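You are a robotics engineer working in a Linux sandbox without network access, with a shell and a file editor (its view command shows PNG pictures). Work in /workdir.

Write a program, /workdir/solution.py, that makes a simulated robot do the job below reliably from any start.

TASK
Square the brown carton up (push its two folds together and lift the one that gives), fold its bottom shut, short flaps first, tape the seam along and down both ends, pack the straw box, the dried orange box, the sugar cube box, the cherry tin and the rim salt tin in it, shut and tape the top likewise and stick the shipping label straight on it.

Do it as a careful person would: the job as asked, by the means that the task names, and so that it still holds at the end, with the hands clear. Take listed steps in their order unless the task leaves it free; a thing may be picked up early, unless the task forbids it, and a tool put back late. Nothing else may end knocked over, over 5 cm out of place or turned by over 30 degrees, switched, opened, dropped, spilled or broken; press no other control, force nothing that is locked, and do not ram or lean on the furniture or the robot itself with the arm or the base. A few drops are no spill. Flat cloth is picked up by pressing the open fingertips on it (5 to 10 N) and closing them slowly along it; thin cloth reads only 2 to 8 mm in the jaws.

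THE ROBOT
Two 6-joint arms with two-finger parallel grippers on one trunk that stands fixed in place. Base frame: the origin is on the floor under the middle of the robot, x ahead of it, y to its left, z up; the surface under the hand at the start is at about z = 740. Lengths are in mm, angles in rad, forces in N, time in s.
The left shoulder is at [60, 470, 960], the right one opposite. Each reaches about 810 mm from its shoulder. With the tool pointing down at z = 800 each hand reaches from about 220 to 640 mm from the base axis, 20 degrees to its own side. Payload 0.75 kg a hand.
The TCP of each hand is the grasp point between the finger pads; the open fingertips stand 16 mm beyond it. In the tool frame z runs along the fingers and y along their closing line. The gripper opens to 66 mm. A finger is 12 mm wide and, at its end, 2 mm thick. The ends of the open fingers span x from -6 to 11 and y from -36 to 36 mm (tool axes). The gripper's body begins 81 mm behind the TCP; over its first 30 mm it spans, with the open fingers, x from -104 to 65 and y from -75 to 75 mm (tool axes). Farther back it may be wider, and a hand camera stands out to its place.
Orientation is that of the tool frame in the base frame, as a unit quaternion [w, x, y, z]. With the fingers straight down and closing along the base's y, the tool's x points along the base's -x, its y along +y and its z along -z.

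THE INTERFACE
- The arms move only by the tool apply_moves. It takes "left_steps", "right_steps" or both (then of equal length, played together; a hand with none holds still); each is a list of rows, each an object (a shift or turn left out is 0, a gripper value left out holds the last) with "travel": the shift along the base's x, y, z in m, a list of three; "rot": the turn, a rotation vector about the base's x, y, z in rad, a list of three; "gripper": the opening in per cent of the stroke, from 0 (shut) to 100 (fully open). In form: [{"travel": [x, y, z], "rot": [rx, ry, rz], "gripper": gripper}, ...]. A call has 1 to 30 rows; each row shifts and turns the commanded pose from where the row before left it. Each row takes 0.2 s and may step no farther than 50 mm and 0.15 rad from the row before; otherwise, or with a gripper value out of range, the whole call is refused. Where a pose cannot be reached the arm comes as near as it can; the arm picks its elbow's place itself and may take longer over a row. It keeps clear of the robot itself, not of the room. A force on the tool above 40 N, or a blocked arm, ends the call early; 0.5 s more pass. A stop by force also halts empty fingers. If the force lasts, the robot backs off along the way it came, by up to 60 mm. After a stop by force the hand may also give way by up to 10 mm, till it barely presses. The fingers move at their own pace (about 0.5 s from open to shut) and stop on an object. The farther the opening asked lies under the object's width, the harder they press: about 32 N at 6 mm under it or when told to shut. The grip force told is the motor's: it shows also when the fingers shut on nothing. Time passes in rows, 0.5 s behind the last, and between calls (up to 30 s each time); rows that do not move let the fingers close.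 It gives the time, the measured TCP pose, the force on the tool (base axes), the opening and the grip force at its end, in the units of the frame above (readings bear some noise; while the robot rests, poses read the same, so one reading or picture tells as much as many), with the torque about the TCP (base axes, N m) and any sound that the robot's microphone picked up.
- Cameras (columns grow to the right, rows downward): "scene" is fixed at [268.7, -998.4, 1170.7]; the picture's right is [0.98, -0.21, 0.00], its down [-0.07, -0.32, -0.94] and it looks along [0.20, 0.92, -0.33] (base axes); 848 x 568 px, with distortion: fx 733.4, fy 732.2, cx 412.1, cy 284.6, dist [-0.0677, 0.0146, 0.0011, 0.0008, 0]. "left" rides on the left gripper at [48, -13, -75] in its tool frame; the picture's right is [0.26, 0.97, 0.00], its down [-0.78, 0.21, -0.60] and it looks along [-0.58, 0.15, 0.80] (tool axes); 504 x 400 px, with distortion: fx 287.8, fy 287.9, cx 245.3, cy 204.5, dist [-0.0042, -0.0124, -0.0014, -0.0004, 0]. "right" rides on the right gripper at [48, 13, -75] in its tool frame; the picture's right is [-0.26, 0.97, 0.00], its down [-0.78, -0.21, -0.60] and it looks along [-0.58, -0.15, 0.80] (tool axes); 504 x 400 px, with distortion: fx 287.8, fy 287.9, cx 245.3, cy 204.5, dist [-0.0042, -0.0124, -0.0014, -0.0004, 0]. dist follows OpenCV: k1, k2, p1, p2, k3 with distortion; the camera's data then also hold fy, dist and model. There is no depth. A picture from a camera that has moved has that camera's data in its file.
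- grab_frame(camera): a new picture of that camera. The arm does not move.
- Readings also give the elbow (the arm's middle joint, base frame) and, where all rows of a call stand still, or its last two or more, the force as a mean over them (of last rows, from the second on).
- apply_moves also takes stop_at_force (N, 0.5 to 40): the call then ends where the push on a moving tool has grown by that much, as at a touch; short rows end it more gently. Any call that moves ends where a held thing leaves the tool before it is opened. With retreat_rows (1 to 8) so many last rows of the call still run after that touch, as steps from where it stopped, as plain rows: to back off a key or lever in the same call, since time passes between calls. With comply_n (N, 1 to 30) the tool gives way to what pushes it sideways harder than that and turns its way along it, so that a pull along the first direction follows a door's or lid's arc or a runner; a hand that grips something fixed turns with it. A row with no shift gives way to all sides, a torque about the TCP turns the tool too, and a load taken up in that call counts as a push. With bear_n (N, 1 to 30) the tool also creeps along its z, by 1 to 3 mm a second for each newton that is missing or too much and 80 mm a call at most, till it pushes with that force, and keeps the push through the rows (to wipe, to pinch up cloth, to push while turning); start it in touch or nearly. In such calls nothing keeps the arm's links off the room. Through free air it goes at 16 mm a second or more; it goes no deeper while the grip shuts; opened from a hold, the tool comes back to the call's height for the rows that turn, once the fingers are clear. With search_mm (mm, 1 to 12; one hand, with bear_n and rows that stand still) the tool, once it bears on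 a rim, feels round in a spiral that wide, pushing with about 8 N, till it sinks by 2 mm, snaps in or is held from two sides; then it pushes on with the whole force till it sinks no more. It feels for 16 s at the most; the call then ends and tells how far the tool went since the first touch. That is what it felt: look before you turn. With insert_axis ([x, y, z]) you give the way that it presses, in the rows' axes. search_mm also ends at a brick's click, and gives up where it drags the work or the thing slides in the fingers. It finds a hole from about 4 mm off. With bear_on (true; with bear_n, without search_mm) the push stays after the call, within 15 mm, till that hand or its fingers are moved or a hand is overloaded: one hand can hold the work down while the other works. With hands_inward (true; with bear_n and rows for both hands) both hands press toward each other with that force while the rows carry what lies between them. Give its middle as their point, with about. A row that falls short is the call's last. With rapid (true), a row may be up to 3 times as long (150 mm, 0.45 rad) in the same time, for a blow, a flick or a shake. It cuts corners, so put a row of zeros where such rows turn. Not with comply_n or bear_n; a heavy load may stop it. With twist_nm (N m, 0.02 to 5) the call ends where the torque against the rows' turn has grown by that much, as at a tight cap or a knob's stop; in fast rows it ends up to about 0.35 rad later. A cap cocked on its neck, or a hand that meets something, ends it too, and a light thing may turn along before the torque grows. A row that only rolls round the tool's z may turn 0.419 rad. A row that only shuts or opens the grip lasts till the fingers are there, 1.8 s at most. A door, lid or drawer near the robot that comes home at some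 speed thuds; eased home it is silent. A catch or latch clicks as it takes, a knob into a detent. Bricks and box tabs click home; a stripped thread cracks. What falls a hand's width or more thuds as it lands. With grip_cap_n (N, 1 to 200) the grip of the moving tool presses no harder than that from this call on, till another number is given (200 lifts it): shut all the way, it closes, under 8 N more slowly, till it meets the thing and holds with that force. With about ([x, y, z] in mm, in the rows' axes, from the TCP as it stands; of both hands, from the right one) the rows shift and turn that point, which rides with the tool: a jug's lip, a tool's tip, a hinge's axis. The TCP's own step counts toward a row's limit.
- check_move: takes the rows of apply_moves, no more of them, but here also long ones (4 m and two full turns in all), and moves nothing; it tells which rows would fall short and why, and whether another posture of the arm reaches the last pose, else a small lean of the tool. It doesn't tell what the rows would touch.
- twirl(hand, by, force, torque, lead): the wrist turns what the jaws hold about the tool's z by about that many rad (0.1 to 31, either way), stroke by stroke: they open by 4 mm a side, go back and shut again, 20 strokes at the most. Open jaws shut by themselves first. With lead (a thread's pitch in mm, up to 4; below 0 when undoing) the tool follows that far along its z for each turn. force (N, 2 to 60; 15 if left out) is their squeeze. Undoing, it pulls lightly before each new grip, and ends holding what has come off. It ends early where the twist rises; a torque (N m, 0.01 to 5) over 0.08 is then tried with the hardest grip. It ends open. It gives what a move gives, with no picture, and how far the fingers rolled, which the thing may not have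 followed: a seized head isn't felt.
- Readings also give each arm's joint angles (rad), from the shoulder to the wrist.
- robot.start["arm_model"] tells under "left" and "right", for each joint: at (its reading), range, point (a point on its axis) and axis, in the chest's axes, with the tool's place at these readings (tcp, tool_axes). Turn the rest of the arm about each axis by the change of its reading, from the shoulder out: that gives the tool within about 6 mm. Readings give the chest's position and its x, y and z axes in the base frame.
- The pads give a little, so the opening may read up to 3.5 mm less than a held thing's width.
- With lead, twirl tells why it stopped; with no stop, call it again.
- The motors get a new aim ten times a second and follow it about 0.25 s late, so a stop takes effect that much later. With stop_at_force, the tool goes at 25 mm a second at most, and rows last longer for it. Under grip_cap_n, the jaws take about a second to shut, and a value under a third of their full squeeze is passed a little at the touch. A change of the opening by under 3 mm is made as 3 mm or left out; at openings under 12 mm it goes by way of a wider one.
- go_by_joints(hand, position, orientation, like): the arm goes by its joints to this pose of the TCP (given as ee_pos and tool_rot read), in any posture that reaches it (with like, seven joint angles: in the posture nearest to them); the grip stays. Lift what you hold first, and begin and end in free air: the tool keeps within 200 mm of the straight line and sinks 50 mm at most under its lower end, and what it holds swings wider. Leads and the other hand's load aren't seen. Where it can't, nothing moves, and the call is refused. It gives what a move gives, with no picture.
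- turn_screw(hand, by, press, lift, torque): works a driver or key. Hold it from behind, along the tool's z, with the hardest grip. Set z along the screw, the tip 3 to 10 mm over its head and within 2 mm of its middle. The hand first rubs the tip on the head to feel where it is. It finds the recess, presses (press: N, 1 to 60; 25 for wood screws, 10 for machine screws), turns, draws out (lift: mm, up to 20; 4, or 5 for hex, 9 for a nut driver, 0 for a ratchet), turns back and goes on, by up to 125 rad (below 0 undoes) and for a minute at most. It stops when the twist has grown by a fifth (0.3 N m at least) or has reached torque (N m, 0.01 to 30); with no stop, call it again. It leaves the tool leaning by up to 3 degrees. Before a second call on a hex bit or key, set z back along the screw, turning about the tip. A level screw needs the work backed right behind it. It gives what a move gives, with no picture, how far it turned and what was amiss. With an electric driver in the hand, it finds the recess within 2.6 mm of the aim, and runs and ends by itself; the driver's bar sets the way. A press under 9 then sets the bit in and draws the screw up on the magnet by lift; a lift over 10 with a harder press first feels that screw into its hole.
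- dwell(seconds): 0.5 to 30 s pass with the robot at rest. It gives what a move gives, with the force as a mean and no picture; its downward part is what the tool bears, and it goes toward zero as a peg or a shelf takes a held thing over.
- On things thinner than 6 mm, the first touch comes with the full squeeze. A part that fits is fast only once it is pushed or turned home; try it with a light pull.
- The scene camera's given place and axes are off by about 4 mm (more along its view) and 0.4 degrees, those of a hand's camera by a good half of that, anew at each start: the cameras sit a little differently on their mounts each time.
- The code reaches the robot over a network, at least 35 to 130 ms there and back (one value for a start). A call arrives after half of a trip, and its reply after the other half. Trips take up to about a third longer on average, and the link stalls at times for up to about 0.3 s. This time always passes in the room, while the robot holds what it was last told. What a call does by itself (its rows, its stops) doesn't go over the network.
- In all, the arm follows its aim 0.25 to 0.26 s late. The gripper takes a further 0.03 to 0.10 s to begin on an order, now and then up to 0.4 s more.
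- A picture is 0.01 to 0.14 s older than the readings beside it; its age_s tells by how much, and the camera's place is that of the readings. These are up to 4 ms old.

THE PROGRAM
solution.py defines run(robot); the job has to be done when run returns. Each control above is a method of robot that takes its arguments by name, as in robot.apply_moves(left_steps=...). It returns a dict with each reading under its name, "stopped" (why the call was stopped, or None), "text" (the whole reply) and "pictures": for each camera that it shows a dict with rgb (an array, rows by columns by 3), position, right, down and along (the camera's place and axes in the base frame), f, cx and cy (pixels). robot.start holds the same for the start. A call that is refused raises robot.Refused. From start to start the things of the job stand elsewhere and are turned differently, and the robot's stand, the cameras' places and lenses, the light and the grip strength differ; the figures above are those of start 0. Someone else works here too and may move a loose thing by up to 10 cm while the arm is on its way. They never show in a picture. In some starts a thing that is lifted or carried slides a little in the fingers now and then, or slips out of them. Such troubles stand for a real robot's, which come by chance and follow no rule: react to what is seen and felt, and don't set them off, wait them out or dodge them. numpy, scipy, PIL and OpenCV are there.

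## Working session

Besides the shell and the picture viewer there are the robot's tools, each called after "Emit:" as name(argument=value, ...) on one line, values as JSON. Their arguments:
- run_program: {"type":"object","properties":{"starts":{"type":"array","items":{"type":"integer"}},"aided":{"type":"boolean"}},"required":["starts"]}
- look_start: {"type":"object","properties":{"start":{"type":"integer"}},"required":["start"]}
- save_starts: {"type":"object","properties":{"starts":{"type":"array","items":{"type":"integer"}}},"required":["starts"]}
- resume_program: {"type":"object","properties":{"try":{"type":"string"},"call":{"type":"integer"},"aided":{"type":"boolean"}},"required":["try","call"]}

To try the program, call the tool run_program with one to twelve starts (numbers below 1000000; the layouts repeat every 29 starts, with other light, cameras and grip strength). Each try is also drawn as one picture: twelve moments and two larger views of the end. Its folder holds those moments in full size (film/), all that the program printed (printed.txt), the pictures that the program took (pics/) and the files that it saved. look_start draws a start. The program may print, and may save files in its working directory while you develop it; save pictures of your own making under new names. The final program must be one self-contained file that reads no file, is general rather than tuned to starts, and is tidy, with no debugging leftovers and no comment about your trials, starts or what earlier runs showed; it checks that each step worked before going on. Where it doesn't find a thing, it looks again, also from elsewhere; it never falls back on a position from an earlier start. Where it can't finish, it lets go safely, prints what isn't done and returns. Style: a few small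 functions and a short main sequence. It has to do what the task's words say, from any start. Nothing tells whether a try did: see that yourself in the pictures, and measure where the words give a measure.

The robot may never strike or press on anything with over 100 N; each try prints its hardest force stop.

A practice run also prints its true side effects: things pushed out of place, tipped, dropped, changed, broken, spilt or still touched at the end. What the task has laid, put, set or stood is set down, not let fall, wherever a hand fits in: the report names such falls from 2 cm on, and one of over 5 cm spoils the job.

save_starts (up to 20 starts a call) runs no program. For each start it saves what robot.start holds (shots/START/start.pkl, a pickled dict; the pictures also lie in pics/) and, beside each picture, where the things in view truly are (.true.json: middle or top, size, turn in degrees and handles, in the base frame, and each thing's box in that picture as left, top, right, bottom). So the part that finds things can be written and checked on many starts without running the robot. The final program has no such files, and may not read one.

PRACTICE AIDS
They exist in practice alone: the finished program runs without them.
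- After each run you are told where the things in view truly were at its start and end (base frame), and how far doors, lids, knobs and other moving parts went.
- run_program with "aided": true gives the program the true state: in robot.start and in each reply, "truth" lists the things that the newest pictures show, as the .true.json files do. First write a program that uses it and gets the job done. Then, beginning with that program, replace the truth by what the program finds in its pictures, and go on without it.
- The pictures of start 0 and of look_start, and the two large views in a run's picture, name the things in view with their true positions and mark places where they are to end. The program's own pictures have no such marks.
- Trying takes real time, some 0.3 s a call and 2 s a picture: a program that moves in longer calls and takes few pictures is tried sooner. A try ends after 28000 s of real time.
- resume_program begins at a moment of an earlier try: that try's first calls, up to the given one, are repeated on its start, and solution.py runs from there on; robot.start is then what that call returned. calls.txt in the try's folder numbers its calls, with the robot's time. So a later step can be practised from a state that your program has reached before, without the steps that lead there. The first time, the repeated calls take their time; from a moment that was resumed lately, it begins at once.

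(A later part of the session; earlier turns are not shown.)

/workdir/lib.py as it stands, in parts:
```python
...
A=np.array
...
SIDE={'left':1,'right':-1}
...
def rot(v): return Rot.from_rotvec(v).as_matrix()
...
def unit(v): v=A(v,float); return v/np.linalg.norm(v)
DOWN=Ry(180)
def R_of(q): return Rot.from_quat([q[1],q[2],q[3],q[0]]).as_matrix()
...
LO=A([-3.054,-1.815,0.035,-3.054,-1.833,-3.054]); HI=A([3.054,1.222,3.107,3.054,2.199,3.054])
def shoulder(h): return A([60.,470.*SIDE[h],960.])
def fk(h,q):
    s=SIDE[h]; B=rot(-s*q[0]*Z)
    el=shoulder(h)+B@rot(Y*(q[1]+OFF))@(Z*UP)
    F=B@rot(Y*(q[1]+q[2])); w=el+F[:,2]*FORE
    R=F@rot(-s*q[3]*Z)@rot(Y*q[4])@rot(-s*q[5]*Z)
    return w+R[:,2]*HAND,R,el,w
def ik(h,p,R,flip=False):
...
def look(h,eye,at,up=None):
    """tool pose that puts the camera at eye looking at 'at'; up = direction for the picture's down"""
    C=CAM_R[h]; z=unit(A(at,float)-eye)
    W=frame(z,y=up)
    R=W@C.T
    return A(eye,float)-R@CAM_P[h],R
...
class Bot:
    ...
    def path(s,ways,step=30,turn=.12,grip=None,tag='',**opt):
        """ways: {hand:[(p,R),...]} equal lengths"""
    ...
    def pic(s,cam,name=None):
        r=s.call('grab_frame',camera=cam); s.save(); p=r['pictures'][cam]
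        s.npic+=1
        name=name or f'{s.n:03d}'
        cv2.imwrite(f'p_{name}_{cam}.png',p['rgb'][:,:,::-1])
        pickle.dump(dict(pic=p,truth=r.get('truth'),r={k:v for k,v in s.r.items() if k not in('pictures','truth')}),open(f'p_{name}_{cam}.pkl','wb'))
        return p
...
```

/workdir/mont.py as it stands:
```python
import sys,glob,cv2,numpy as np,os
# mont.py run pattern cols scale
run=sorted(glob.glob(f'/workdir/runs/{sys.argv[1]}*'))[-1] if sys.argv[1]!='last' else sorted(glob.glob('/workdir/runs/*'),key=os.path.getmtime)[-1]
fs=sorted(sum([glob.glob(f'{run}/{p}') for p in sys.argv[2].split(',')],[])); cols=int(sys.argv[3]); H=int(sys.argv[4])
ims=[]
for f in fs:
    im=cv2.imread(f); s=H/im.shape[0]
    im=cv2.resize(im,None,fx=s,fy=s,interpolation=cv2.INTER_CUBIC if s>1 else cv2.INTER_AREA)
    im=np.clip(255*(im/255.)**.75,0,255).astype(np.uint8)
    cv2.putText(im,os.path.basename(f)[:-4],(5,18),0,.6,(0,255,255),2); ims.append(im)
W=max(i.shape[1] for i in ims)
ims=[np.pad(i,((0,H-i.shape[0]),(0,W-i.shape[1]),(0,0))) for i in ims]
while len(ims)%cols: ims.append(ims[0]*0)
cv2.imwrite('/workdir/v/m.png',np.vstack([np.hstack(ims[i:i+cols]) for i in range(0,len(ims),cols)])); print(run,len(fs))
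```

View /workdir/v/m.png

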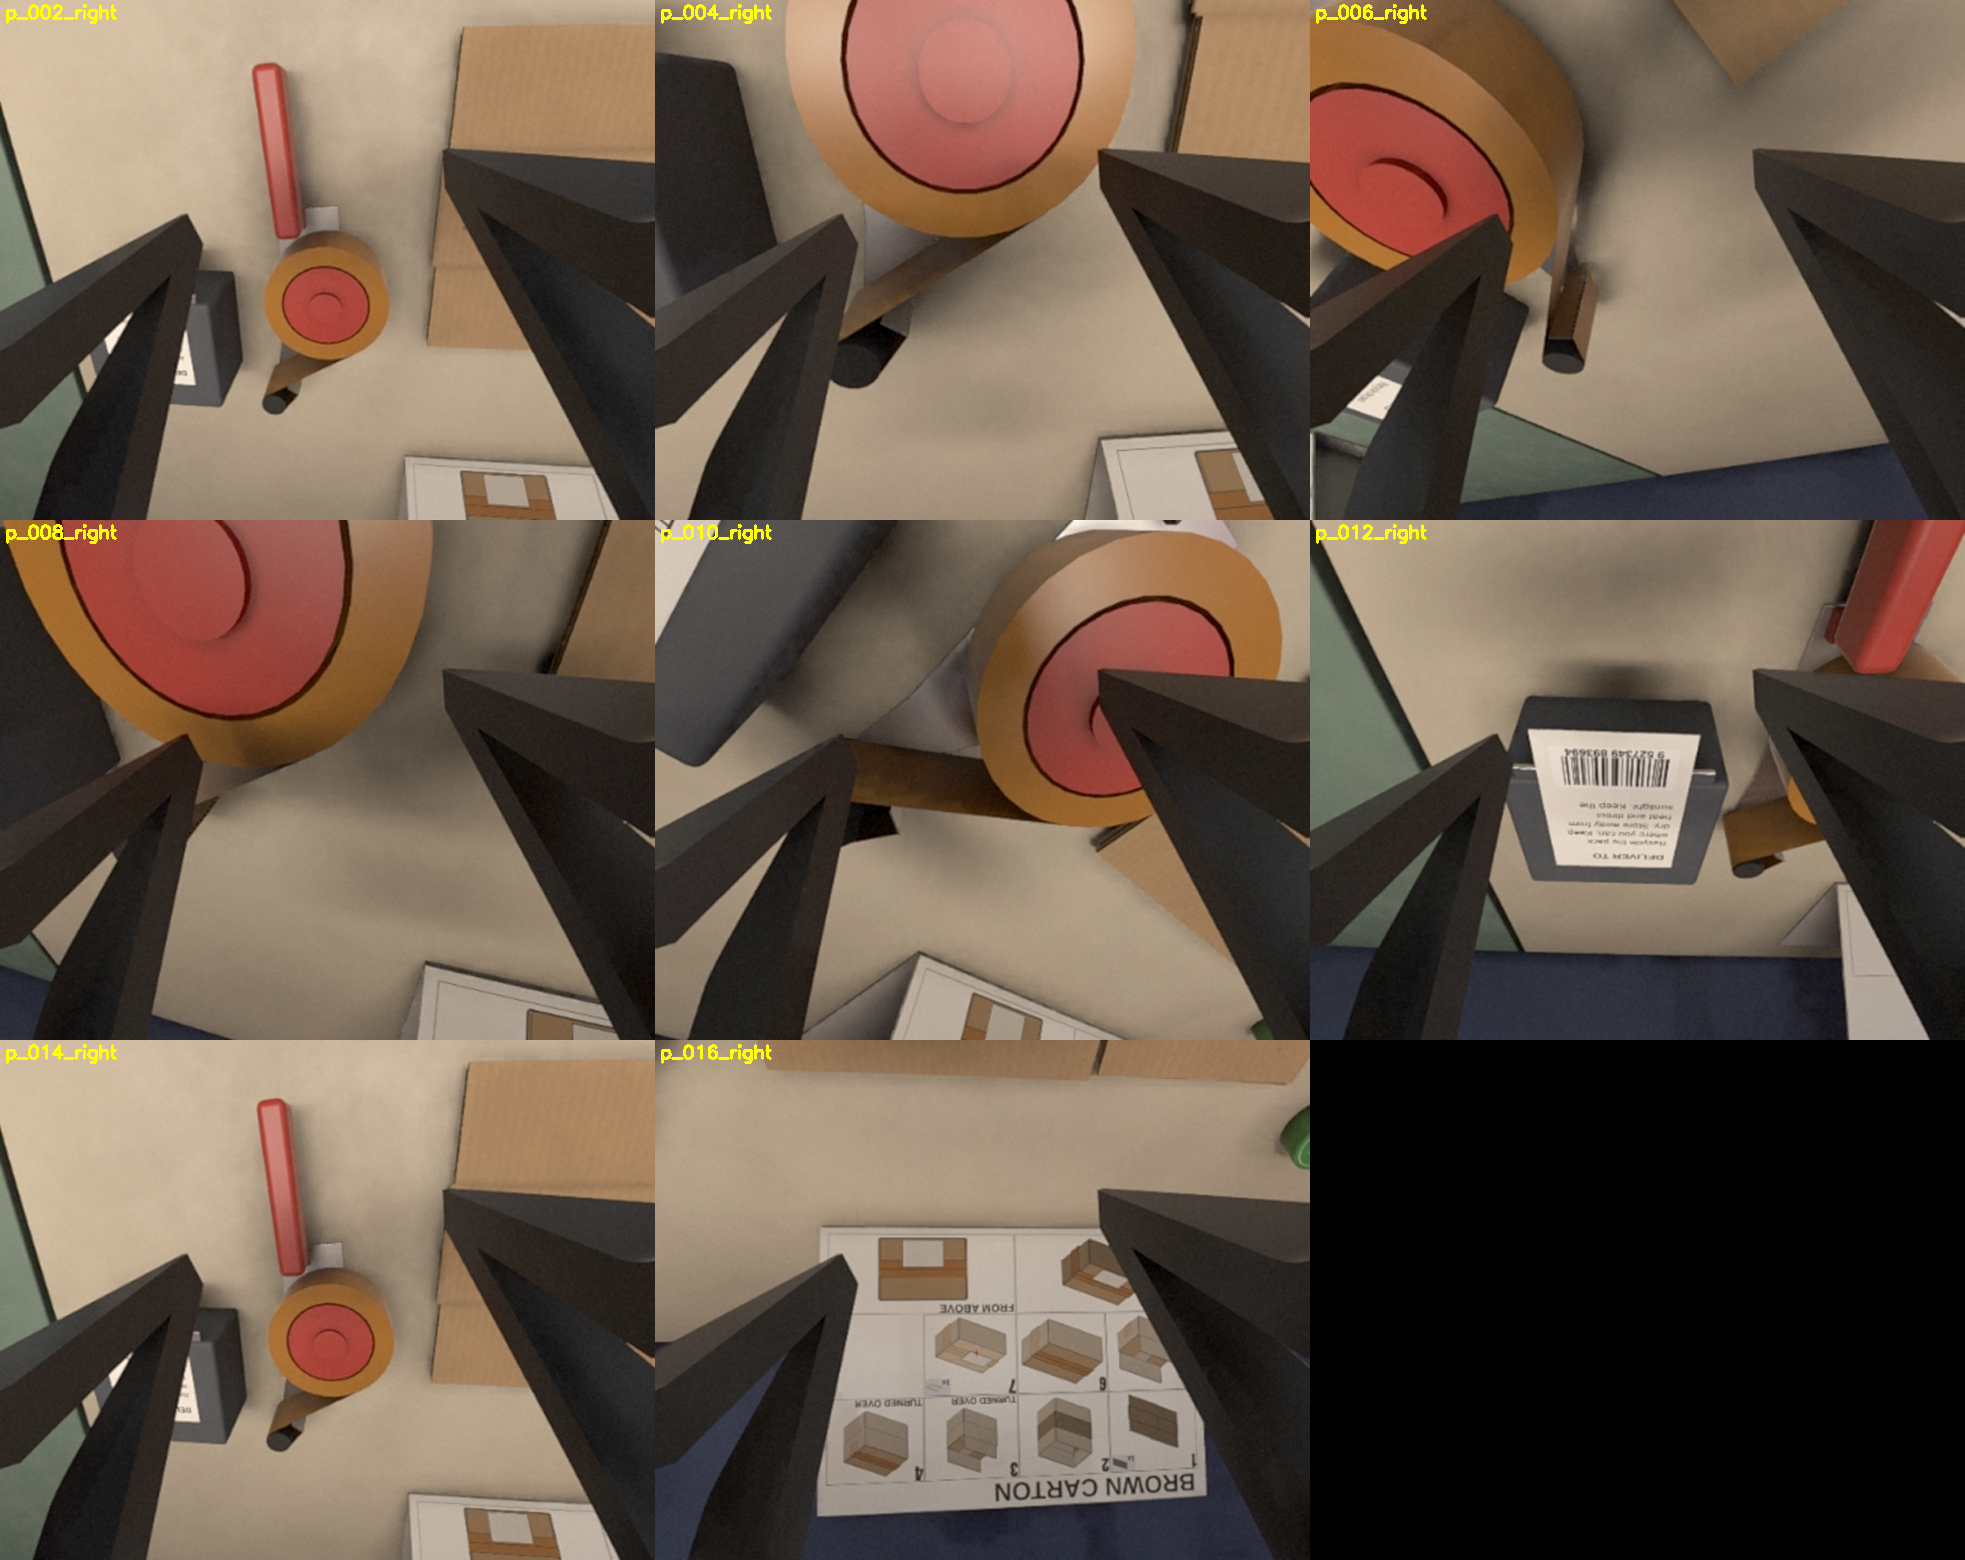

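```bash
cd /workdir; python3 - <<'E'
import cv2,numpy as np
r='runs/005_start0/'
g=lambda im:np.clip(255*(im/255.)**.55,0,255).astype(np.uint8)
a=cv2.imread(r+'p_004_right.png')[170:310,110:250]; b=cv2.imread(r+'p_006_right.png')[160:300,130:270]; c=cv2.imread(r+'p_002_right.png')[200:340,170:310]
top=np.hstack([cv2.resize(g(i),None,fx=3.2,fy=3.2,interpolation=cv2.INTER_CUBIC) for i in (a,b,c)])
d=cv2.imread(r+'p_016_right.png')[135:375,120:430][::-1,::-1]
d=cv2.resize(d,None,fx=3,fy=3,interpolation=cv2.INTER_CUBIC)
d=np.pad(d,((0,0),(0,top.shape[1]-d.shape[1]),(0,0)))
cv2.imwrite('v/a.png',np.vstack([top,d]))
E
```

```text
(no output)
```

View /workdir/v/a.png

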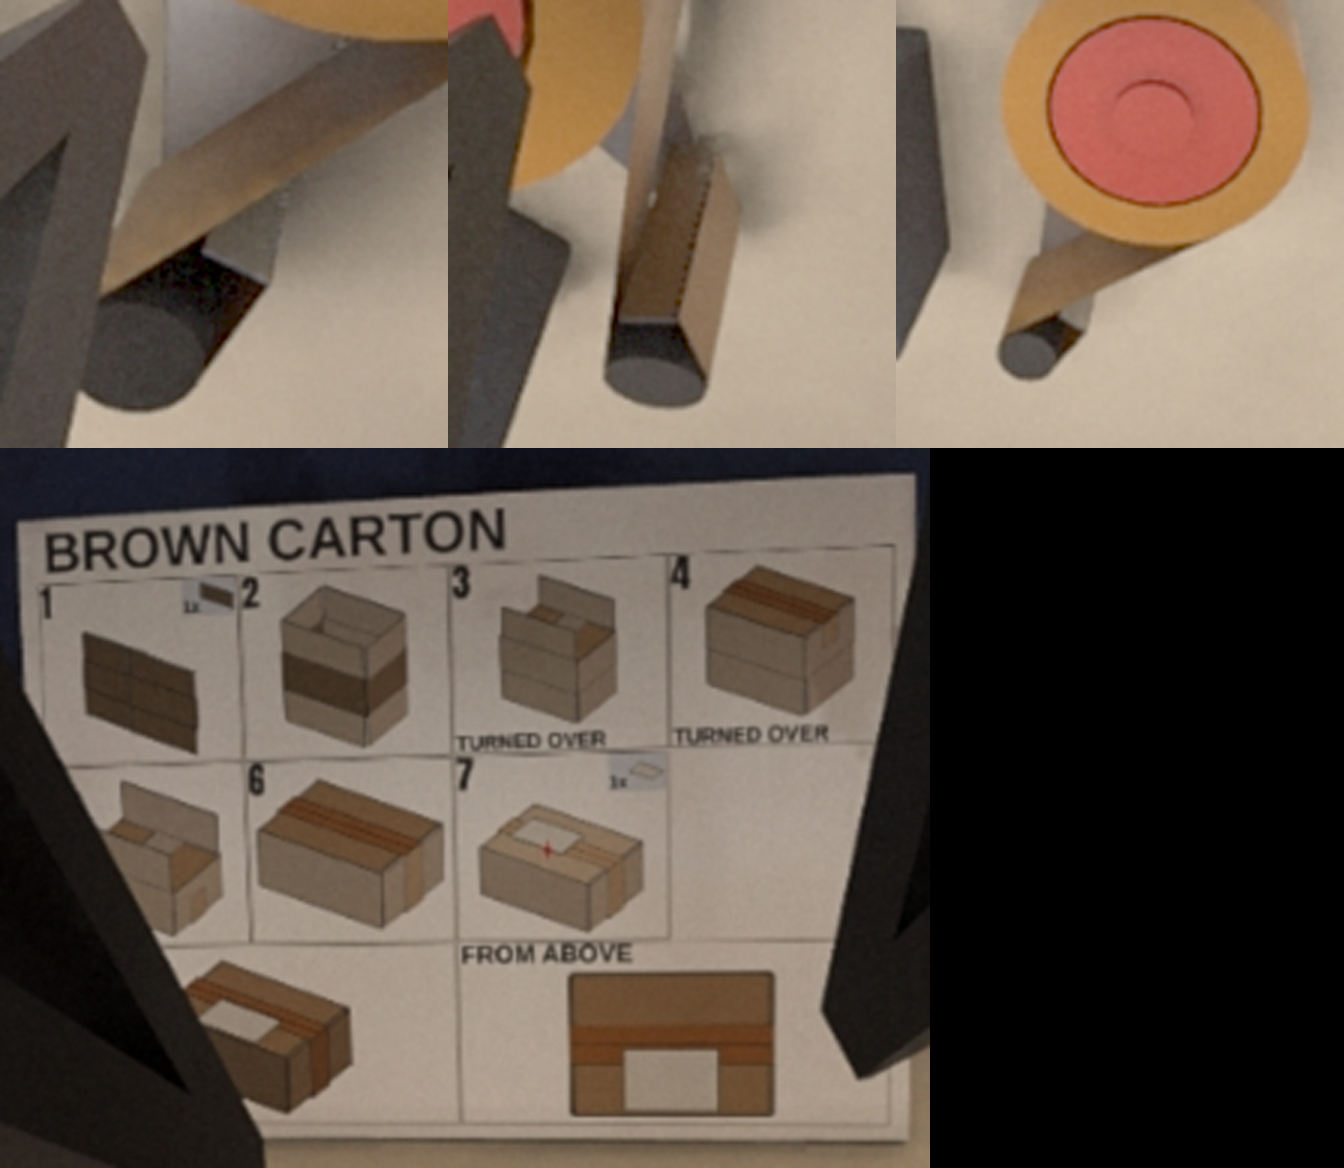

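```bash
cd /workdir; cat >> lib.py <<'E'
    def joints(s,h,p,R,flip=None,**k):
        """go through joint space"""
        fl=s.q(h)[4]<0
        q0=ik(h,*s.cmd[h],flip=fl); q1=ik(h,p,R,flip=fl if flip is None else flip)
        if q0 is None: q0=s.q(h)
        n=max(2,int(np.abs(q1-q0).max()/.08)+1)
        return s.path({h:[fk(h,q0+(q1-q0)*t)[:2] for t in np.linspace(0,1,n+1)[1:]]},step=49,turn=.149,**k)
def project(pic,P,pos=None,Rc=None):
    if pos is None: pos=pic['position']; Rc=np.column_stack([pic['right'],pic['down'],pic['along']])
    c=(A(P,float)-pos)@Rc; x=c[...,0]/c[...,2]; y=c[...,1]/c[...,2]
    k1,k2,p1,p2,k3=pic['dist']; r2=x*x+y*y; f=1+r2*(k1+r2*(k2+r2*k3))
    xd=x*f+2*p1*x*y+p2*(r2+2*x*x); yd=y*f+p1*(r2+2*y*y)+2*p2*x*y
    return np.stack([pic['f']*xd+pic['cx'],pic['fy']*yd+pic['cy']],-1)
def rays(pic,uv,Rc=None):
    if Rc is None: Rc=np.column_stack([pic['right'],pic['down'],pic['along']])
    K=A([[pic['f'],0,pic['cx']],[0,pic['fy'],pic['cy']],[0,0,1.]])
    n=cv2.undistortPoints(A(uv,float).reshape(-1,1,2),K,A(pic['dist'],float)).reshape(-1,2)
    return np.c_[n,np.ones(len(n))]@Rc.T
def onplane(pic,uv,z,pos=None,Rc=None):
    if pos is None: pos=pic['position']
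    d=rays(pic,uv,Rc); return pos+d*((z-pos[2])/d[:,2])[:,None]
E
cat > solution.py <<'E'
import sys; sys.path.insert(0,'/workdir')
from lib import *
def run(robot):
    b=Bot(robot); b.verbose=False
    rng=np.random.default_rng(1)
    park=lambda h:(A([330,430*SIDE[h],1080.]),DOWN)
    c=A(b.truth['brown carton']['centre'])+A([0,-85,8])
    b.joints('left',*park('left'))
    for h in ['right','left']:
        n=0
        while n<36:
            eye=A([rng.uniform(220,600),rng.uniform(-100,450)*SIDE[h],rng.uniform(960,1250)])
            at=c+A([rng.uniform(-60,60),rng.uniform(-60,60),0])
            a=rng.uniform(-np.pi,np.pi)
            p,R=look(h,eye,at,[np.cos(a),np.sin(a),0]); R=R@rot(Y*rng.uniform(-.3,0))
            q=ik(h,p,R)
            if q is None or p[2]<930 or p[0]>600 or np.linalg.norm(eye-at)<290 or q[4]<.25 or abs(q[3])>1.7 or (q<LO+.2).any() or (q>HI-.2).any() or q[2]<.5 or R[2,2]>-.2: continue
            b.joints(h,p,R); b.pic(h); n+=1
        b.joints(h,*park(h))
E
```

```text
(no output)
```

Emit:
run_program(starts=[0,3], aided=true)

```text
start 0: the program ran to its end; ended at 492 s after 177 calls; force stops 0; side effects: none; picture: runs/006_start0/film.png
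truly, at the start (base frame, mm): brown carton middle [475.0, 35.0, 742.0], turned -90.0 degrees; straw box middle [310.0, 156.0, 753.0], turned -89.0 degrees; brown carton inside top [430.0, 35.0, 828.0], turned -90.0 degrees; dried orange box middle [402.0, 339.0, 757.0], turned -90.0 degrees; sugar cube box middle [507.0, 465.0, 755.0], turned -127.0 degrees; cherry tin middle [587.0, 300.0, 760.0], turned 159.0 degrees; rim salt tin middle [646.0, 207.0, 754.0], turned -94.0 degrees; shipping label middle [565.0, -505.0, 815.0], turned -90.0 degrees; brown carton left bottom flap middle [385.0, 70.0, 749.0], turned to 0.0 degrees (shut 90.0, open 0.0); brown carton left wall middle [475.0, 70.0, 749.0], turned to 2.0 degrees (shut 90.0, open 0.0); brown carton front bottom flap middle [381.0, 35.0, 742.0], turned to 0.0 degrees (shut 90.0, open 0.0); brown carton back bottom flap middle [381.0, -135.0, 752.0], turned to 0.0 degrees (shut 90.0, open 0.0); brown carton right bottom flap middle [385.0, -170.0, 745.0], turned to -0.0 degrees (shut 90.0, open 0.0); brown carton left top flap middle [565.0, 70.0, 749.0], turned to 0.0 degrees (shut 90.0, open 0.0); brown carton back wall middle [475.0, -135.0, 752.0], turned to 178.0 degrees (shut 90.0, open 0.0); brown carton front top flap middle [569.0, 35.0, 742.0], turned to 0.0 degrees (shut 90.0, open 0.0)
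truly, at the end (base frame, mm): brown carton middle [475.0, 35.0, 742.0], turned -90.0 degrees; straw box middle [310.0, 156.0, 753.0], turned -89.0 degrees; brown carton inside top [430.0, 35.0, 828.0], turned -90.0 degrees; dried orange box middle [402.0, 339.0, 757.0], turned -90.0 degrees; sugar cube box middle [507.0, 465.0, 755.0], turned -127.0 degrees; cherry tin middle [587.0, 300.0, 760.0], turned 159.0 degrees; rim salt tin middle [646.0, 207.0, 754.0], turned -94.0 degrees; shipping label middle [565.0, -505.0, 815.0], turned -90.0 degrees; red tape gun middle [514.0, -363.0, 769.0], turned 5.0 degrees; label feeder middle [591.0, -505.0, 777.0], turned -90.0 degrees; brown carton right bottom flap middle [385.0, -170.0, 745.0], turned to -0.0 degrees (shut 90.0, open 0.0); grooved post middle [343.0, -765.0, 797.0], turned 0.0 degrees
truly, parts that move: brown carton left bottom flap turns from 90 (shut) to 0 (open) degrees: 0 at the start, 0 to 0 on the way, 0 at the end; brown carton left wall turns from 90 (shut) to 0 (open) degrees: 2 at the start, 2 to 2 on the way, 2 at the end; brown carton front bottom flap turns from 90 (shut) to 0 (open) degrees: 0 at the start, 0 to 0 on the way, 0 at the end; brown carton back bottom flap turns from 90 (shut) to 0 (open) degrees: 0 at the start, 0 to 0 on the way, 0 at the end; brown carton right bottom flap turns from 90 (shut) to 0 (open) degrees: -0 at the start, -0 to -0 on the way, -0 at the end; brown carton left top flap turns from 90 (shut) to 0 (open) degrees: 0 at the start, 0 to 0 on the way, 0 at the end; brown carton back wall turns from 90 (shut) to 0 (open) degrees: 178 at the start, 178 to 178 on the way, 178 at the end; brown carton front top flap turns from 90 (shut) to 0 (open) degrees: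 0 at the start, 0 to 0 on the way, 0 at the end

start 3: the program ran to its end; ended at 470 s after 176 calls; force stops 0; side effects: none; picture: runs/006_start3/film.png
truly, at the start (base frame, mm): brown carton middle [425.0, 85.0, 742.0], turned -90.0 degrees; straw box middle [356.0, 480.0, 753.0], turned 177.0 degrees; brown carton inside top [380.0, 85.0, 828.0], turned -90.0 degrees; dried orange box middle [383.0, 326.0, 757.0], turned -34.0 degrees; sugar cube box middle [570.0, 290.0, 755.0], turned 75.0 degrees; cherry tin middle [487.0, 289.0, 760.0], turned -89.0 degrees; rim salt tin middle [592.0, 386.0, 754.0], turned 149.0 degrees; shipping label middle [515.0, -455.0, 815.0], turned -90.0 degrees; brown carton back bottom flap middle [331.0, -85.0, 752.0], turned to 0.0 degrees (shut 90.0, open 0.0); brown carton back wall middle [425.0, -85.0, 752.0], turned to 178.0 degrees (shut 90.0, open 0.0); brown carton right bottom flap middle [335.0, -120.0, 745.0], turned to -0.0 degrees (shut 90.0, open 0.0); brown carton right wall middle [425.0, -120.0, 745.0], turned to 2.0 degrees (shut 90.0, open 0.0); brown carton front bottom flap middle [331.0, 85.0, 742.0], turned to 0.0 degrees (shut 90.0, open 0.0); brown carton left bottom flap middle [335.0, 120.0, 749.0], turned to 0.0 degrees (shut 90.0, open 0.0); brown carton back top flap middle [519.0, -85.0, 752.0], turned to 0.0 degrees (shut 90.0, open 0.0); brown carton left wall middle [425.0, 120.0, 749.0], turned to 2.0 degrees (shut 90.0, open 0.0)
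truly, at the end (base frame, mm): straw box middle [356.0, 480.0, 753.0], turned 177.0 degrees; brown carton inside top [380.0, 85.0, 828.0], turned -90.0 degrees; dried orange box middle [383.0, 326.0, 757.0], turned -34.0 degrees; sugar cube box middle [570.0, 290.0, 755.0], turned 75.0 degrees; cherry tin middle [487.0, 289.0, 760.0], turned -89.0 degrees; rim salt tin middle [592.0, 386.0, 754.0], turned 149.0 degrees; shipping label middle [515.0, -455.0, 815.0], turned -90.0 degrees; red tape gun middle [464.0, -313.0, 769.0], turned 5.0 degrees; label feeder middle [541.0, -455.0, 777.0], turned -90.0 degrees; grooved post middle [293.0, -715.0, 797.0], turned 0.0 degrees; pink star pane middle [380.0, -760.0, 799.0], turned -90.0 degrees; mirror pane middle [425.0, -760.0, 799.0], turned -90.0 degrees
truly, parts that move: brown carton back bottom flap turns from 90 (shut) to 0 (open) degrees: 0 at the start, 0 to 0 on the way, 0 at the end; brown carton back wall turns from 90 (shut) to 0 (open) degrees: 178 at the start, 178 to 178 on the way, 178 at the end; brown carton right bottom flap turns from 90 (shut) to 0 (open) degrees: -0 at the start, -0 to -0 on the way, -0 at the end; brown carton right wall turns from 90 (shut) to 0 (open) degrees: 2 at the start, 2 to 2 on the way, 2 at the end; brown carton front bottom flap turns from 90 (shut) to 0 (open) degrees: 0 at the start, 0 to 0 on the way, 0 at the end; brown carton left bottom flap turns from 90 (shut) to 0 (open) degrees: 0 at the start, 0 to 0 on the way, 0 at the end; brown carton back top flap turns from 90 (shut) to 0 (open) degrees: 0 at the start, 0 to 0 on the way, 0 at the end; brown carton left wall turns from 90 (shut) to 0 (open) degrees: 2 at the start, 2 to 2 on the way, 2 at the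 end
```

```bash
cd /workdir; ls runs; python3 mont.py 006 'p_0[0-4]*.png' 6 200
```

```text
002_start1
004_start0
005_start0
006_start0
006_start3
/workdir/runs/006_start3 20
```

View /workdir/v/m.png

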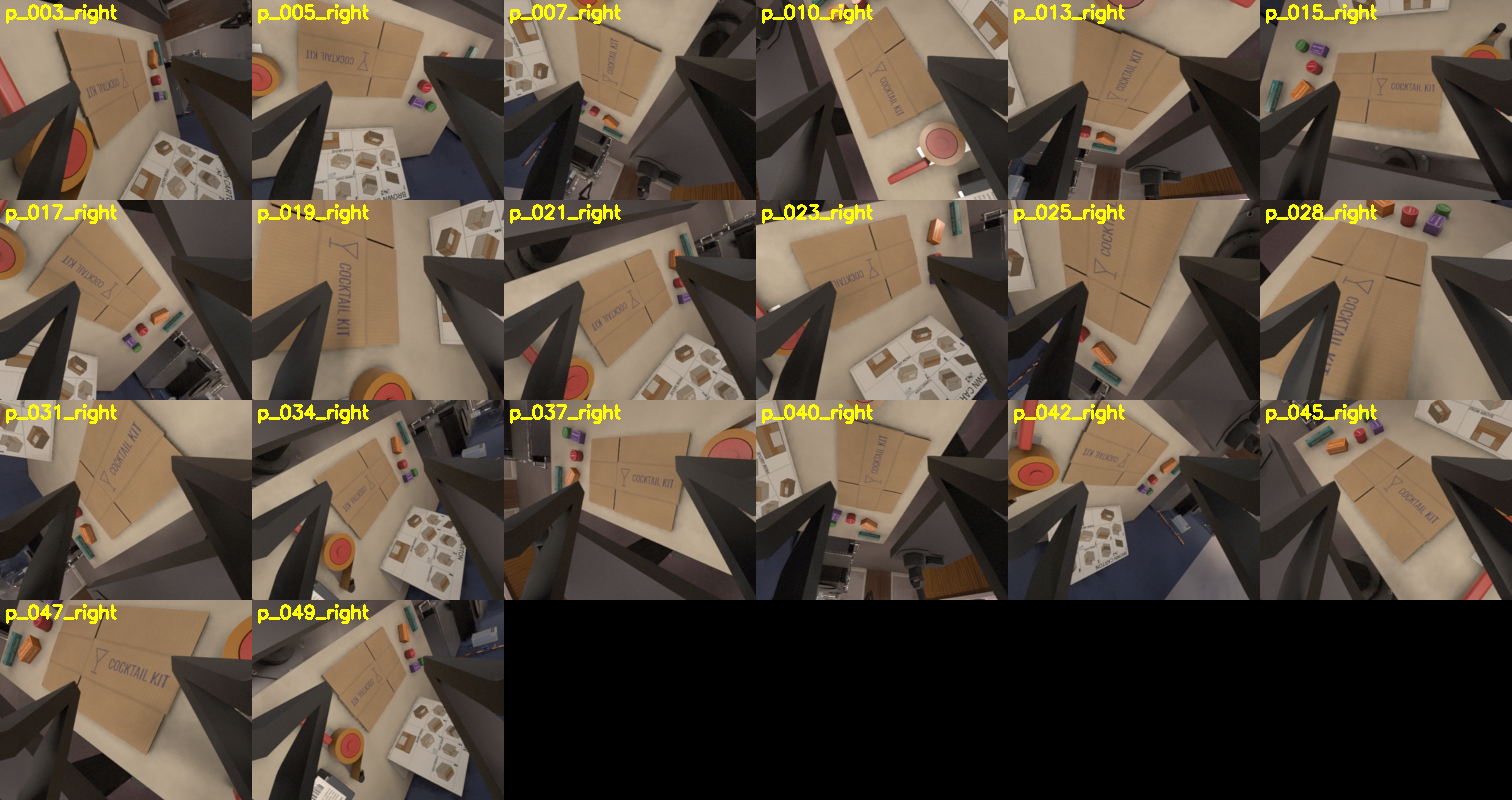

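```bash
cd /workdir; python3 - <<'E'
import pickle,cv2,numpy as np,glob
from lib import *
d=pickle.load(open('runs/006_start3/p_005_right.pkl','rb'))
print([ (t['name'],t.get('box')) for t in d['truth']][:6])
ims=[]
for f,c in [('runs/006_start3/p_023_right.pkl',0),('shots/7/start.pkl','left'),('shots/17/start.pkl','right')]:
    d=pickle.load(open(f,'rb')); im=(d['pictures'][c] if c else d['pic'])['rgb']
    g=cv2.GaussianBlur(im.astype(np.float32),(0,0),.8)+4
    L=np.log(g); a=L[...,0]-L[...,2]; 
    col=cv2.applyColorMap(np.clip((a+.2)*160,0,255).astype(np.uint8),cv2.COLORMAP_TURBO)
    ims.append(np.vstack([im[:,:,::-1],col]))
cv2.imwrite('v/a.png',np.hstack(ims))
E
```

```text
[('brown carton', None), ('straw box', None), ('brown carton inside', None), ('dried orange box', None), ('sugar cube box', None), ('cherry tin', None)]
```

View /workdir/v/a.png

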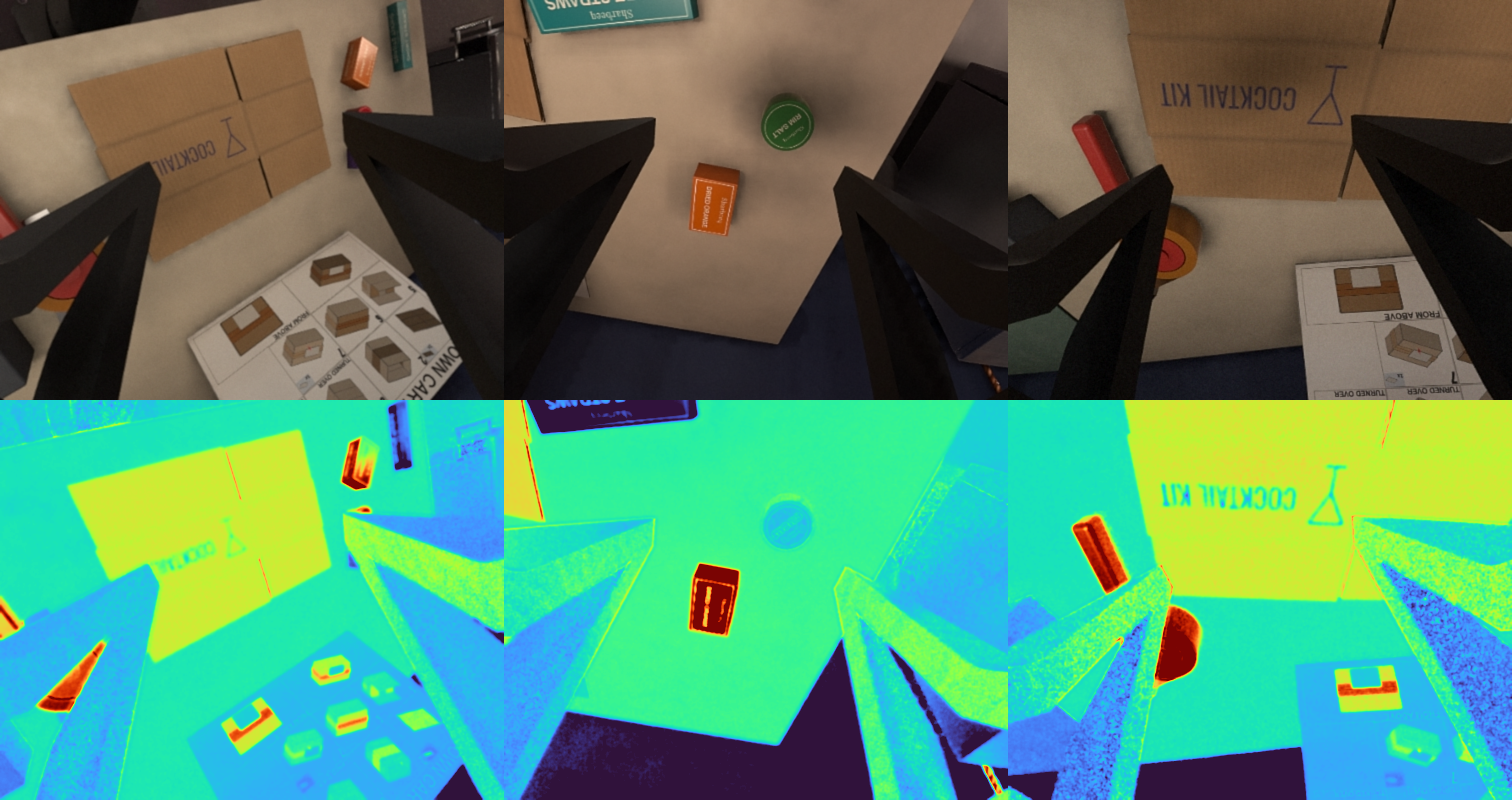

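```bash
cd /workdir; cat > vis.py <<'E'
from lib import *
from scipy.ndimage import map_coordinates
from scipy.optimize import least_squares
L,W,H,T,FL=240.,170.,101.,3.6,86.
CUBE=A([[i,j,k] for i in(-.5,.5) for j in(-.5,.5) for k in(-.5,.5)])
def slab(c,R,size): return A(c,float)+(CUBE*size)@R.T
def carton_parts(theta,bot=(0,0,0,0),top=(0,0,0,0)):
    """frame: origin at middle of the front wall's inner face; x to the top, y to the left, z inward. order front,right,back,left"""
    d=A([0,-np.cos(np.radians(theta)),np.sin(np.radians(theta))])
    c=[Y*L/2,-Y*L/2,-Y*L/2+d*W,Y*L/2+d*W]; out=[]
    for i in range(4):
        a,b=c[i],c[(i+1)%4]; e=unit(b-a); n=np.cross(e,X); ln=np.linalg.norm(b-a)   # n inward
        m=(a+b)/2-n*T/2; hh=51. if i%2==0 else 47.
        out.append(slab(m,np.column_stack([X,e,n]),[2*hh,ln,T]))
        for s,ang in((-1,bot[i]),(1,top[i])):
            f=s*X*np.cos(np.radians(ang))+n*np.sin(np.radians(ang))
            out.append(slab(m+s*X*hh+f*FL/2,np.column_stack([f,e,np.cross(f,e)]),[FL,ln-4,T]))
    return A(out)
def logs(pic):
    g=cv2.GaussianBlur(pic['rgb'].astype(np.float32),(0,0),.7)+4
    l=np.log(g); return l[...,0]-l[...,2],l[...,1]-(l[...,0]+l[...,2])/2,g.max(2)
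def outline(pic,parts,pos,Rc,gap=6):
    """points on the silhouette: (part,i,j,t), normals"""
    h,w=pic['rgb'].shape[:2]; uv=project(pic,parts,pos,Rc)
    hulls=[cv2.convexHull(u.astype(np.float32),returnPoints=False)[:,0] for u in uv]
    mask=np.zeros((h,w),np.uint8)
    for u,k in zip(uv,hulls): cv2.fillConvexPoly(mask,np.round(u[k]*8).astype(np.int32),1,shift=3)
    mask=cv2.morphologyEx(mask,cv2.MORPH_CLOSE,np.ones((5,5),np.uint8))
    idx=[];N=[]
    for m,(u,k) in enumerate(zip(uv,hulls)):
        for i,j in zip(k,np.roll(k,-1)):
            e=u[j]-u[i]; ln=np.linalg.norm(e)
            if ln<gap or ln>3000: continue
            n=A([e[1],-e[0]])/ln
            if n@(u[i]-u.mean(0))<0: n=-n
            c=int(ln/gap)
            for t in (np.arange(c)+.5)/c: idx.append((m,i,j,t)); N.append(n)
    idx=A(idx);N=A(N)
    p=project(pic,points(parts,idx),pos,Rc); o=np.round(p+N*1.8).astype(int)
    ok=(o[:,0]>2)&(o[:,0]<w-3)&(o[:,1]>2)&(o[:,1]<h-3)
    ok[ok]=mask[o[ok,1],o[ok,0]]==0
    return idx[ok],N[ok],p[ok]
def points(parts,idx):
    m,i,j=idx[:,:3].astype(int).T; t=idx[:,3:]
    return parts[m,i]*(1-t)+parts[m,j]*t
def search(inside,outside,p,N,reach):
    s=np.arange(-reach-3,reach+3.1,.5); q=p[:,None]+N[:,None]*s[None,:,None]
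    I=map_coordinates(inside,[q[...,1],q[...,0]],order=1); O=map_coordinates(outside,[q[...,1],q[...,0]],order=1)
    n=len(s)-12
    sc=sum(I[:,k:k+n] for k in range(0,5))/5*sum(O[:,k:k+n] for k in range(8,13))/5
    k=np.argmax(sc*(1-.2*np.abs(s[6:-6])/reach),1); r=np.arange(len(p))
    ok=sc[r,k]>.5
    win=A([I[r,k+j] for j in range(13)]).T; win2=A([O[r,k+j] for j in range(13)]).T
    off=s[k+6]+((win/(win+win2+1e-3)).sum(1)-6.5)*.5
    return ok,p+N*off[:,None]
E
cat > cal1.py <<'E'
from vis import *
import glob,sys
run=sys.argv[1]; c=A(eval(sys.argv[2]),float)
parts=carton_parts(2.)+c+Z*1.7
out=[];ims=[]
for f in sorted(glob.glob(f'runs/{run}/p_*.pkl')):
    d=pickle.load(open(f,'rb')); pic=d['pic']; h=f.split('_')[-1][:-4]
    a,g,v=logs(pic); pos0=pic['position']; R0=Rot.from_matrix(np.column_stack([pic['right'],pic['down'],pic['along']])).as_matrix()
    m=np.zeros(a.shape,np.uint8); uv=project(pic,slab(c+[0,-85,10],np.eye(3),[200,340,1]))
    cv2.fillConvexPoly(m,cv2.convexHull(uv.astype(np.int32)),1)
    br=v>55
    ca=np.median(a[(m>0)&br]); ta=ca-.33
    hist=a[br&(a>ta-.15)&(a<ta+.12)]; ta=np.median(hist)
    s=np.clip((a-ta)/(ca-ta),0,1); ins=s*(a<ca+.25)*(v>35); outs=(1-s)*(a>ta-.2)*br
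    x=np.zeros(6)
    for reach in(35,25,15,8,4,3,3):
        cam=lambda x:(pos0+x[:3],rot(x[3:]/300)@R0)
        idx,N,p=outline(pic,parts,*cam(x)); ok,q=search(ins,outs,p,N,reach); P=points(parts,idx[ok])
        res=lambda x:np.r_[((project(pic,P,*cam(x))-q[ok])*N[ok]).sum(1),x[:3]*(.3 if reach>10 else .01),x[3:]*.01]
        r=least_squares(res,x,loss='soft_l1',f_scale=max(.4,reach/8)); x=r.x
    cov=np.linalg.inv(r.jac.T@r.jac); sd=np.sqrt(np.diag(cov))
    out.append(dict(h=h,q=np.delete(d['r'][h+'_joint angles'],2),p=d['r'][h+'_ee_pos'],R=R_of(d['r'][h+'_tool_rot']),pos0=pos0,R0=R0,x=x,P=P,uv=q[ok],N=N[ok],pic={k:v for k,v in pic.items() if k!='rgb'},rms=np.sqrt(np.mean(r.fun[:-6]**2)),sd=sd))
    if len(out)%4==0: print(f[-13:],ok.sum(),len(ok),np.round(out[-1]['rms'],2),np.round(x[:3],1),np.round(np.degrees(x[3:]/300),1),np.round(sd.max(),1),round(ca,2),round(ta,2))
pickle.dump(out,open(f'cal_{run}.pkl','wb'))
E
python3 cal1.py 006_start0 475,35,742;  python3 cal1.py 006_start3 425,85,742 | head -5
```

```text
010_right.pkl 152 172 0.61 [-3.3  9.7 -6.8] [-3.1 -0.4 -1.2] 4.2 0.72 0.36
019_right.pkl 142 161 0.48 [-3.1 11.  -5. ] [-3.8 -0.3 -0.5] 2.7 0.72 0.35
027_right.pkl 133 142 0.57 [-2.7 11.1 -4.1] [-3.9  1.5 -0.3] 4.5 0.72 0.36
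037_right.pkl 150 182 0.67 [-6.6  9.9 -3.6] [-2.1 -1.2  0.6] 4.9 0.73 0.36
047_right.pkl 134 153 0.58 [-4.7 12.6 -7.9] [-2.9  1.5  1.2] 2.3 0.72 0.36
057_right.pkl 179 198 0.58 [-7.2  8.8 -4.4] [-1.5 -1.6  0.6] 1.8 0.72 0.36
067_right.pkl 131 131 0.45 [-4.4  7.2  2.2] [-2.7 -1.4 -1.7] 4.9 0.72 0.36
078_right.pkl 153 158 0.54 [-8.9  0.  -7.3] [ 0.4 -3.7 -0.1] 3.9 0.72 0.37
088_right.pkl 139 181 0.48 [-4.6  7.9 -6.9] [-2.3 -2.3 -0.5] 2.5 0.72 0.37
_097_left.pkl 160 211 1.13 [-2.2 -3.4  1.5] [-0.9 -1.6  1.2] 2.9 0.73 0.37
_109_left.pkl 149 168 0.48 [-15.2  -6.3   8. ] [-1.  -2.  -0.7] 7.0 0.73 0.37
_118_left.pkl 169 221 0.68 [-3.3 -1.9  4.2] [-0.3 -1.3  1.4] 1.4 0.73 0.37
_127_left.pkl 106 136 0.58 [ 0.2 -0.8  3.2] [-1.6 -1.6 -0.1] 2.7 0.73 0.37
_138_left.pkl 118 128 0.62 [-9.1 -0.9 -1.7] [ 1.4 -1.4  1.8] 3.3 0.73 0.37
_147_left.pkl 138 169 0.53 [-12.9  -8.7   1.9] [-1.1 -2.1  1.2] 4.7 0.73 0.37
_157_left.pkl 130 163 0.7 [-9.  -1.4 -1.2] [-1.7 -2.3  0.2] 5.3 0.73 0.37
_167_left.pkl 114 131 0.57 [-0.5 -0.8  6.3] [ 0.8 -0.6  1.7] 7.1 0.72 0.37
_176_left.pkl 151 158 0.58 [ 1.1 -3.6  8.6] [-0.8 -1.6 -0. ] 7.1 0.73 0.37
010_right.pkl 155 163 0.51 [-4.9  2.2  1.1] [-0.7 -1.5 -0.1] 3.7 0.7 0.34
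019_right.pkl 144 179 0.96 [-46.9  -2.  -38. ] [ -1.4 -10.2   0.6] 7.4 0.7 0.35
028_right.pkl 165 191 0.74 [-3.8  4.1 -3.6] [-1.  -1.3  0. ] 1.2 0.7 0.35
040_right.pkl 147 147 0.58 [0.6 4.9 3.4] [-0.6 -1.2  0.7] 4.6 0.7 0.34
049_right.pkl 118 122 0.48 [-3.3  4.   1. ] [-1.4 -1.1 -0.1] 4.7 0.7 0.34
```

```bash
cd /workdir; cat > cal2.py <<'E'
from vis import *
import sys
np.set_printoptions(suppress=True,linewidth=200)
def chain(h,q):
    s=SIDE[h]; B=rot(-s*q[0]*Z); sh=shoulder(h)
    el=sh+B@rot(Y*(q[1]+OFF))@(Z*UP)
    F=B@rot(Y*(q[1]+q[2])); w=el+F[:,2]*FORE
    G=F@rot(-s*q[3]*Z); R=G@rot(Y*q[4])@rot(-s*q[5]*Z)
    return A([sh,sh,el,w,w,w]),A([-s*Z,B[:,1],B[:,1],-s*F[:,2],G[:,1],-s*R[:,2]]),R
def torque(h,q):
    pt,ax,R=chain(h,q); sh,el,w=pt[0],pt[2],pt[3]
    M=[(1,.8,sh+(el-sh)*.7),(2,.75,el+(w-el)*.5),(5,1.0,w+R[:,2]*75-R[:,0]*8)]
    return A([sum(m*9.81*np.cross((c-pt[i])/1000,-Z)@ax[i] for j,m,c in M if j>=i) for i in range(6)])
if __name__=='__main__':
  for run in sys.argv[1:]:
   D=pickle.load(open(f'cal_{run}.pkl','rb'))
   for h in SIDE:
    d=[e for e in D if e['h']==h]
    for a,b in zip(d,d[1:]): b['dir']=np.sign(b['q']-a['q'])
    d=[e for e in d[1:] if e['rms']<.85 and np.abs(e['x'][:3]).max()<35 and len(e['P'])>70]
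    for e in d: e['tau']=torque(h,e['q'])
    def cam(e,x):
        dq=np.radians(x[:6]+x[12:18]*e['tau']+x[18:24]*np.tanh(e['tau']/A([1,.3,.2,.05,.05,.02]))+x[24:30]*e['dir'])
        p0,R0=fk(h,e['q'])[:2]; p,R=fk(h,e['q']+dq)[:2]
        return p+R@(R0.T@(e['pos0']-p0)+x[6:9]),R@rot(np.radians(x[9:12]))@R0.T@e['R0']
    for name,use in [('off',range(12)),('+k',range(18)),('+k+b',range(24)),('all',range(30))]:
        use=list(use)
        def full(y): x=np.zeros(30); x[use]=y; return x
        def res(y):
            x=full(y)
            return np.concatenate([((project(e['pic'],e['P'][::3],*cam(e,x))-e['uv'][::3])*e['N'][::3]).sum(1) for e in d]+[y*.1,x[6:9]*.5,x[9:12]*4])
        r=least_squares(res,np.zeros(len(use)),loss='soft_l1'); x=full(r.x)
        print(run,h,name,len(d),'rms',np.sqrt(np.mean(r.fun**2)).round(2),'off',x[:6].round(2),'cam',x[6:12].round(2))
        if len(use)>12: print('     k',x[12:18].round(2),'b',x[18:24].round(2),'dir',x[24:].round(2))
E
time python3 cal2.py 006_start0 006_start3
```

```text
006_start0 left off 34 rms 0.9 off [ 0.55  0.16 -0.11 -0.16 -1.91  0.33] cam [ 4.15  1.33 -4.86  0.19 -0.45 -0.02]
006_start0 left +k 34 rms 0.84 off [ 0.52 -0.71  0.12 -0.12 -2.04  0.29] cam [ 3.63  1.48 -2.84  0.19 -0.41 -0.01]
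     k [-0.    0.04  0.07  0.31  0.09  0.34] b [0. 0. 0. 0. 0. 0.] dir [0. 0. 0. 0. 0. 0.]
006_start0 left +k+b 34 rms 0.83 off [ 0.51 -0.36  0.08 -0.11 -2.05  0.29] cam [ 3.6   1.48 -2.81  0.18 -0.4  -0.01]
     k [-0.    0.04  0.06  0.4   0.04 -1.95] b [-0.   -0.36  0.08 -0.04  0.01  0.1 ] dir [0. 0. 0. 0. 0. 0.]
006_start0 left all 34 rms 0.82 off [ 0.5  -0.32  0.12 -0.12 -2.03  0.26] cam [ 3.61  1.59 -3.19  0.19 -0.39 -0.01]
     k [ 0.    0.04  0.03  0.32  0.   -2.98] b [ 0.   -0.32  0.12 -0.05  0.01  0.18] dir [-0.01 -0.03 -0.02 -0.04 -0.02 -0.05]
006_start0 right off 34 rms 0.76 off [ 1.48  0.14 -0.13 -3.08 -0.96  1.98] cam [-1.91 -0.08  1.99 -0.23 -0.14 -0.04]
006_start0 right +k 34 rms 0.72 off [ 1.47 -0.3   0.04 -3.07 -1.01  1.96] cam [-1.85 -0.34  2.8  -0.26 -0.16 -0.04]
     k [ 0.    0.03  0.01  0.14 -0.02  0.38] b [0. 0. 0. 0. 0. 0.] dir [0. 0. 0. 0. 0. 0.]
006_start0 right +k+b 34 rms 0.72 off [ 1.48  0.71  0.04 -3.07 -1.01  1.96] cam [-1.81 -0.33  2.8  -0.26 -0.17 -0.04]
     k [-0.    0.03 -0.    0.14  0.08 -1.6 ] b [-0.   -1.01  0.04 -0.   -0.02  0.09] dir [0. 0. 0. 0. 0. 0.]
006_start0 right all 34 rms 0.7 off [ 1.48  0.25  0.02 -3.07 -1.01  1.96] cam [-1.88 -0.48  2.7  -0.29 -0.16 -0.02]
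     k [ 0.    0.03 -0.    0.12  0.11 -1.58] b [ 0.   -0.53  0.02  0.01 -0.    0.08] dir [-0.04  0.    0.01 -0.03  0.01  0.02]
006_start3 left off 33 rms 0.78 off [ 0.73  0.02  0.13 -1.88 -0.8  -0.2 ] cam [ 2.41 -0.52 -2.22  0.   -0.02  0.02]
006_start3 left +k 33 rms 0.78 off [ 0.73 -0.03  0.18 -1.88 -0.81 -0.19] cam [ 2.29 -0.48 -2.04  0.01 -0.01  0.02]
     k [-0.    0.   -0.01  0.04  0.08  0.56] b [0. 0. 0. 0. 0. 0.] dir [0. 0. 0. 0. 0. 0.]
006_start3 left +k+b 33 rms 0.77 off [ 0.73 -0.32  0.05 -1.87 -0.81 -0.18] cam [ 2.3  -0.62 -2.08 -0.01 -0.    0.02]
     k [-0.    0.    0.02  0.11  0.09  3.04] b [ 0.    0.29  0.05 -0.03 -0.01 -0.12] dir [0. 0. 0. 0. 0. 0.]
006_start3 left all 33 rms 0.76 off [ 0.73 -0.27  0.05 -1.87 -0.82 -0.17] cam [ 2.24 -0.73 -2.02 -0.02  0.    0.02]
     k [-0.    0.    0.02  0.14  0.06  3.51] b [-0.    0.23  0.05 -0.04 -0.01 -0.13] dir [ 0.    0.   -0.01  0.01 -0.01 -0.01]
006_start3 right off 34 rms 0.73 off [ 0.63 -0.19  0.26 -0.76 -1.04 -0.56] cam [-1.18 -0.58 -0.78 -0.07 -0.09 -0.03]
006_start3 right +k 34 rms 0.7 off [ 0.62 -0.55  0.58 -0.73 -1.09 -0.6 ] cam [-1.37 -0.81  0.02 -0.09 -0.08 -0.03]
     k [-0.    0.02 -0.03  0.16  0.2  -0.26] b [0. 0. 0. 0. 0. 0.] dir [0. 0. 0. 0. 0. 0.]
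006_start3 right +k+b 34 rms 0.7 off [ 0.62  1.32  0.31 -0.73 -1.08 -0.6 ] cam [-1.47 -0.92  0.12 -0.1  -0.08 -0.02]
     k [-0.    0.02 -0.04  0.03  0.26  0.51] b [ 0.   -1.9   0.31  0.06 -0.01 -0.02] dir [0. 0. 0. 0. 0. 0.]
006_start3 right all 34 rms 0.69 off [ 0.63  1.2   0.3  -0.73 -1.08 -0.58] cam [-1.43 -0.83  0.05 -0.1  -0.08 -0.02]
     k [-0.    0.02 -0.04  0.05  0.32  0.51] b [-0.   -1.76  0.3   0.06 -0.01 -0.03] dir [-0.01  0.02  0.01  0.01  0.01  0.01]
real	0m26.795s
user	0m44.182s
sys	0m0.064s
```

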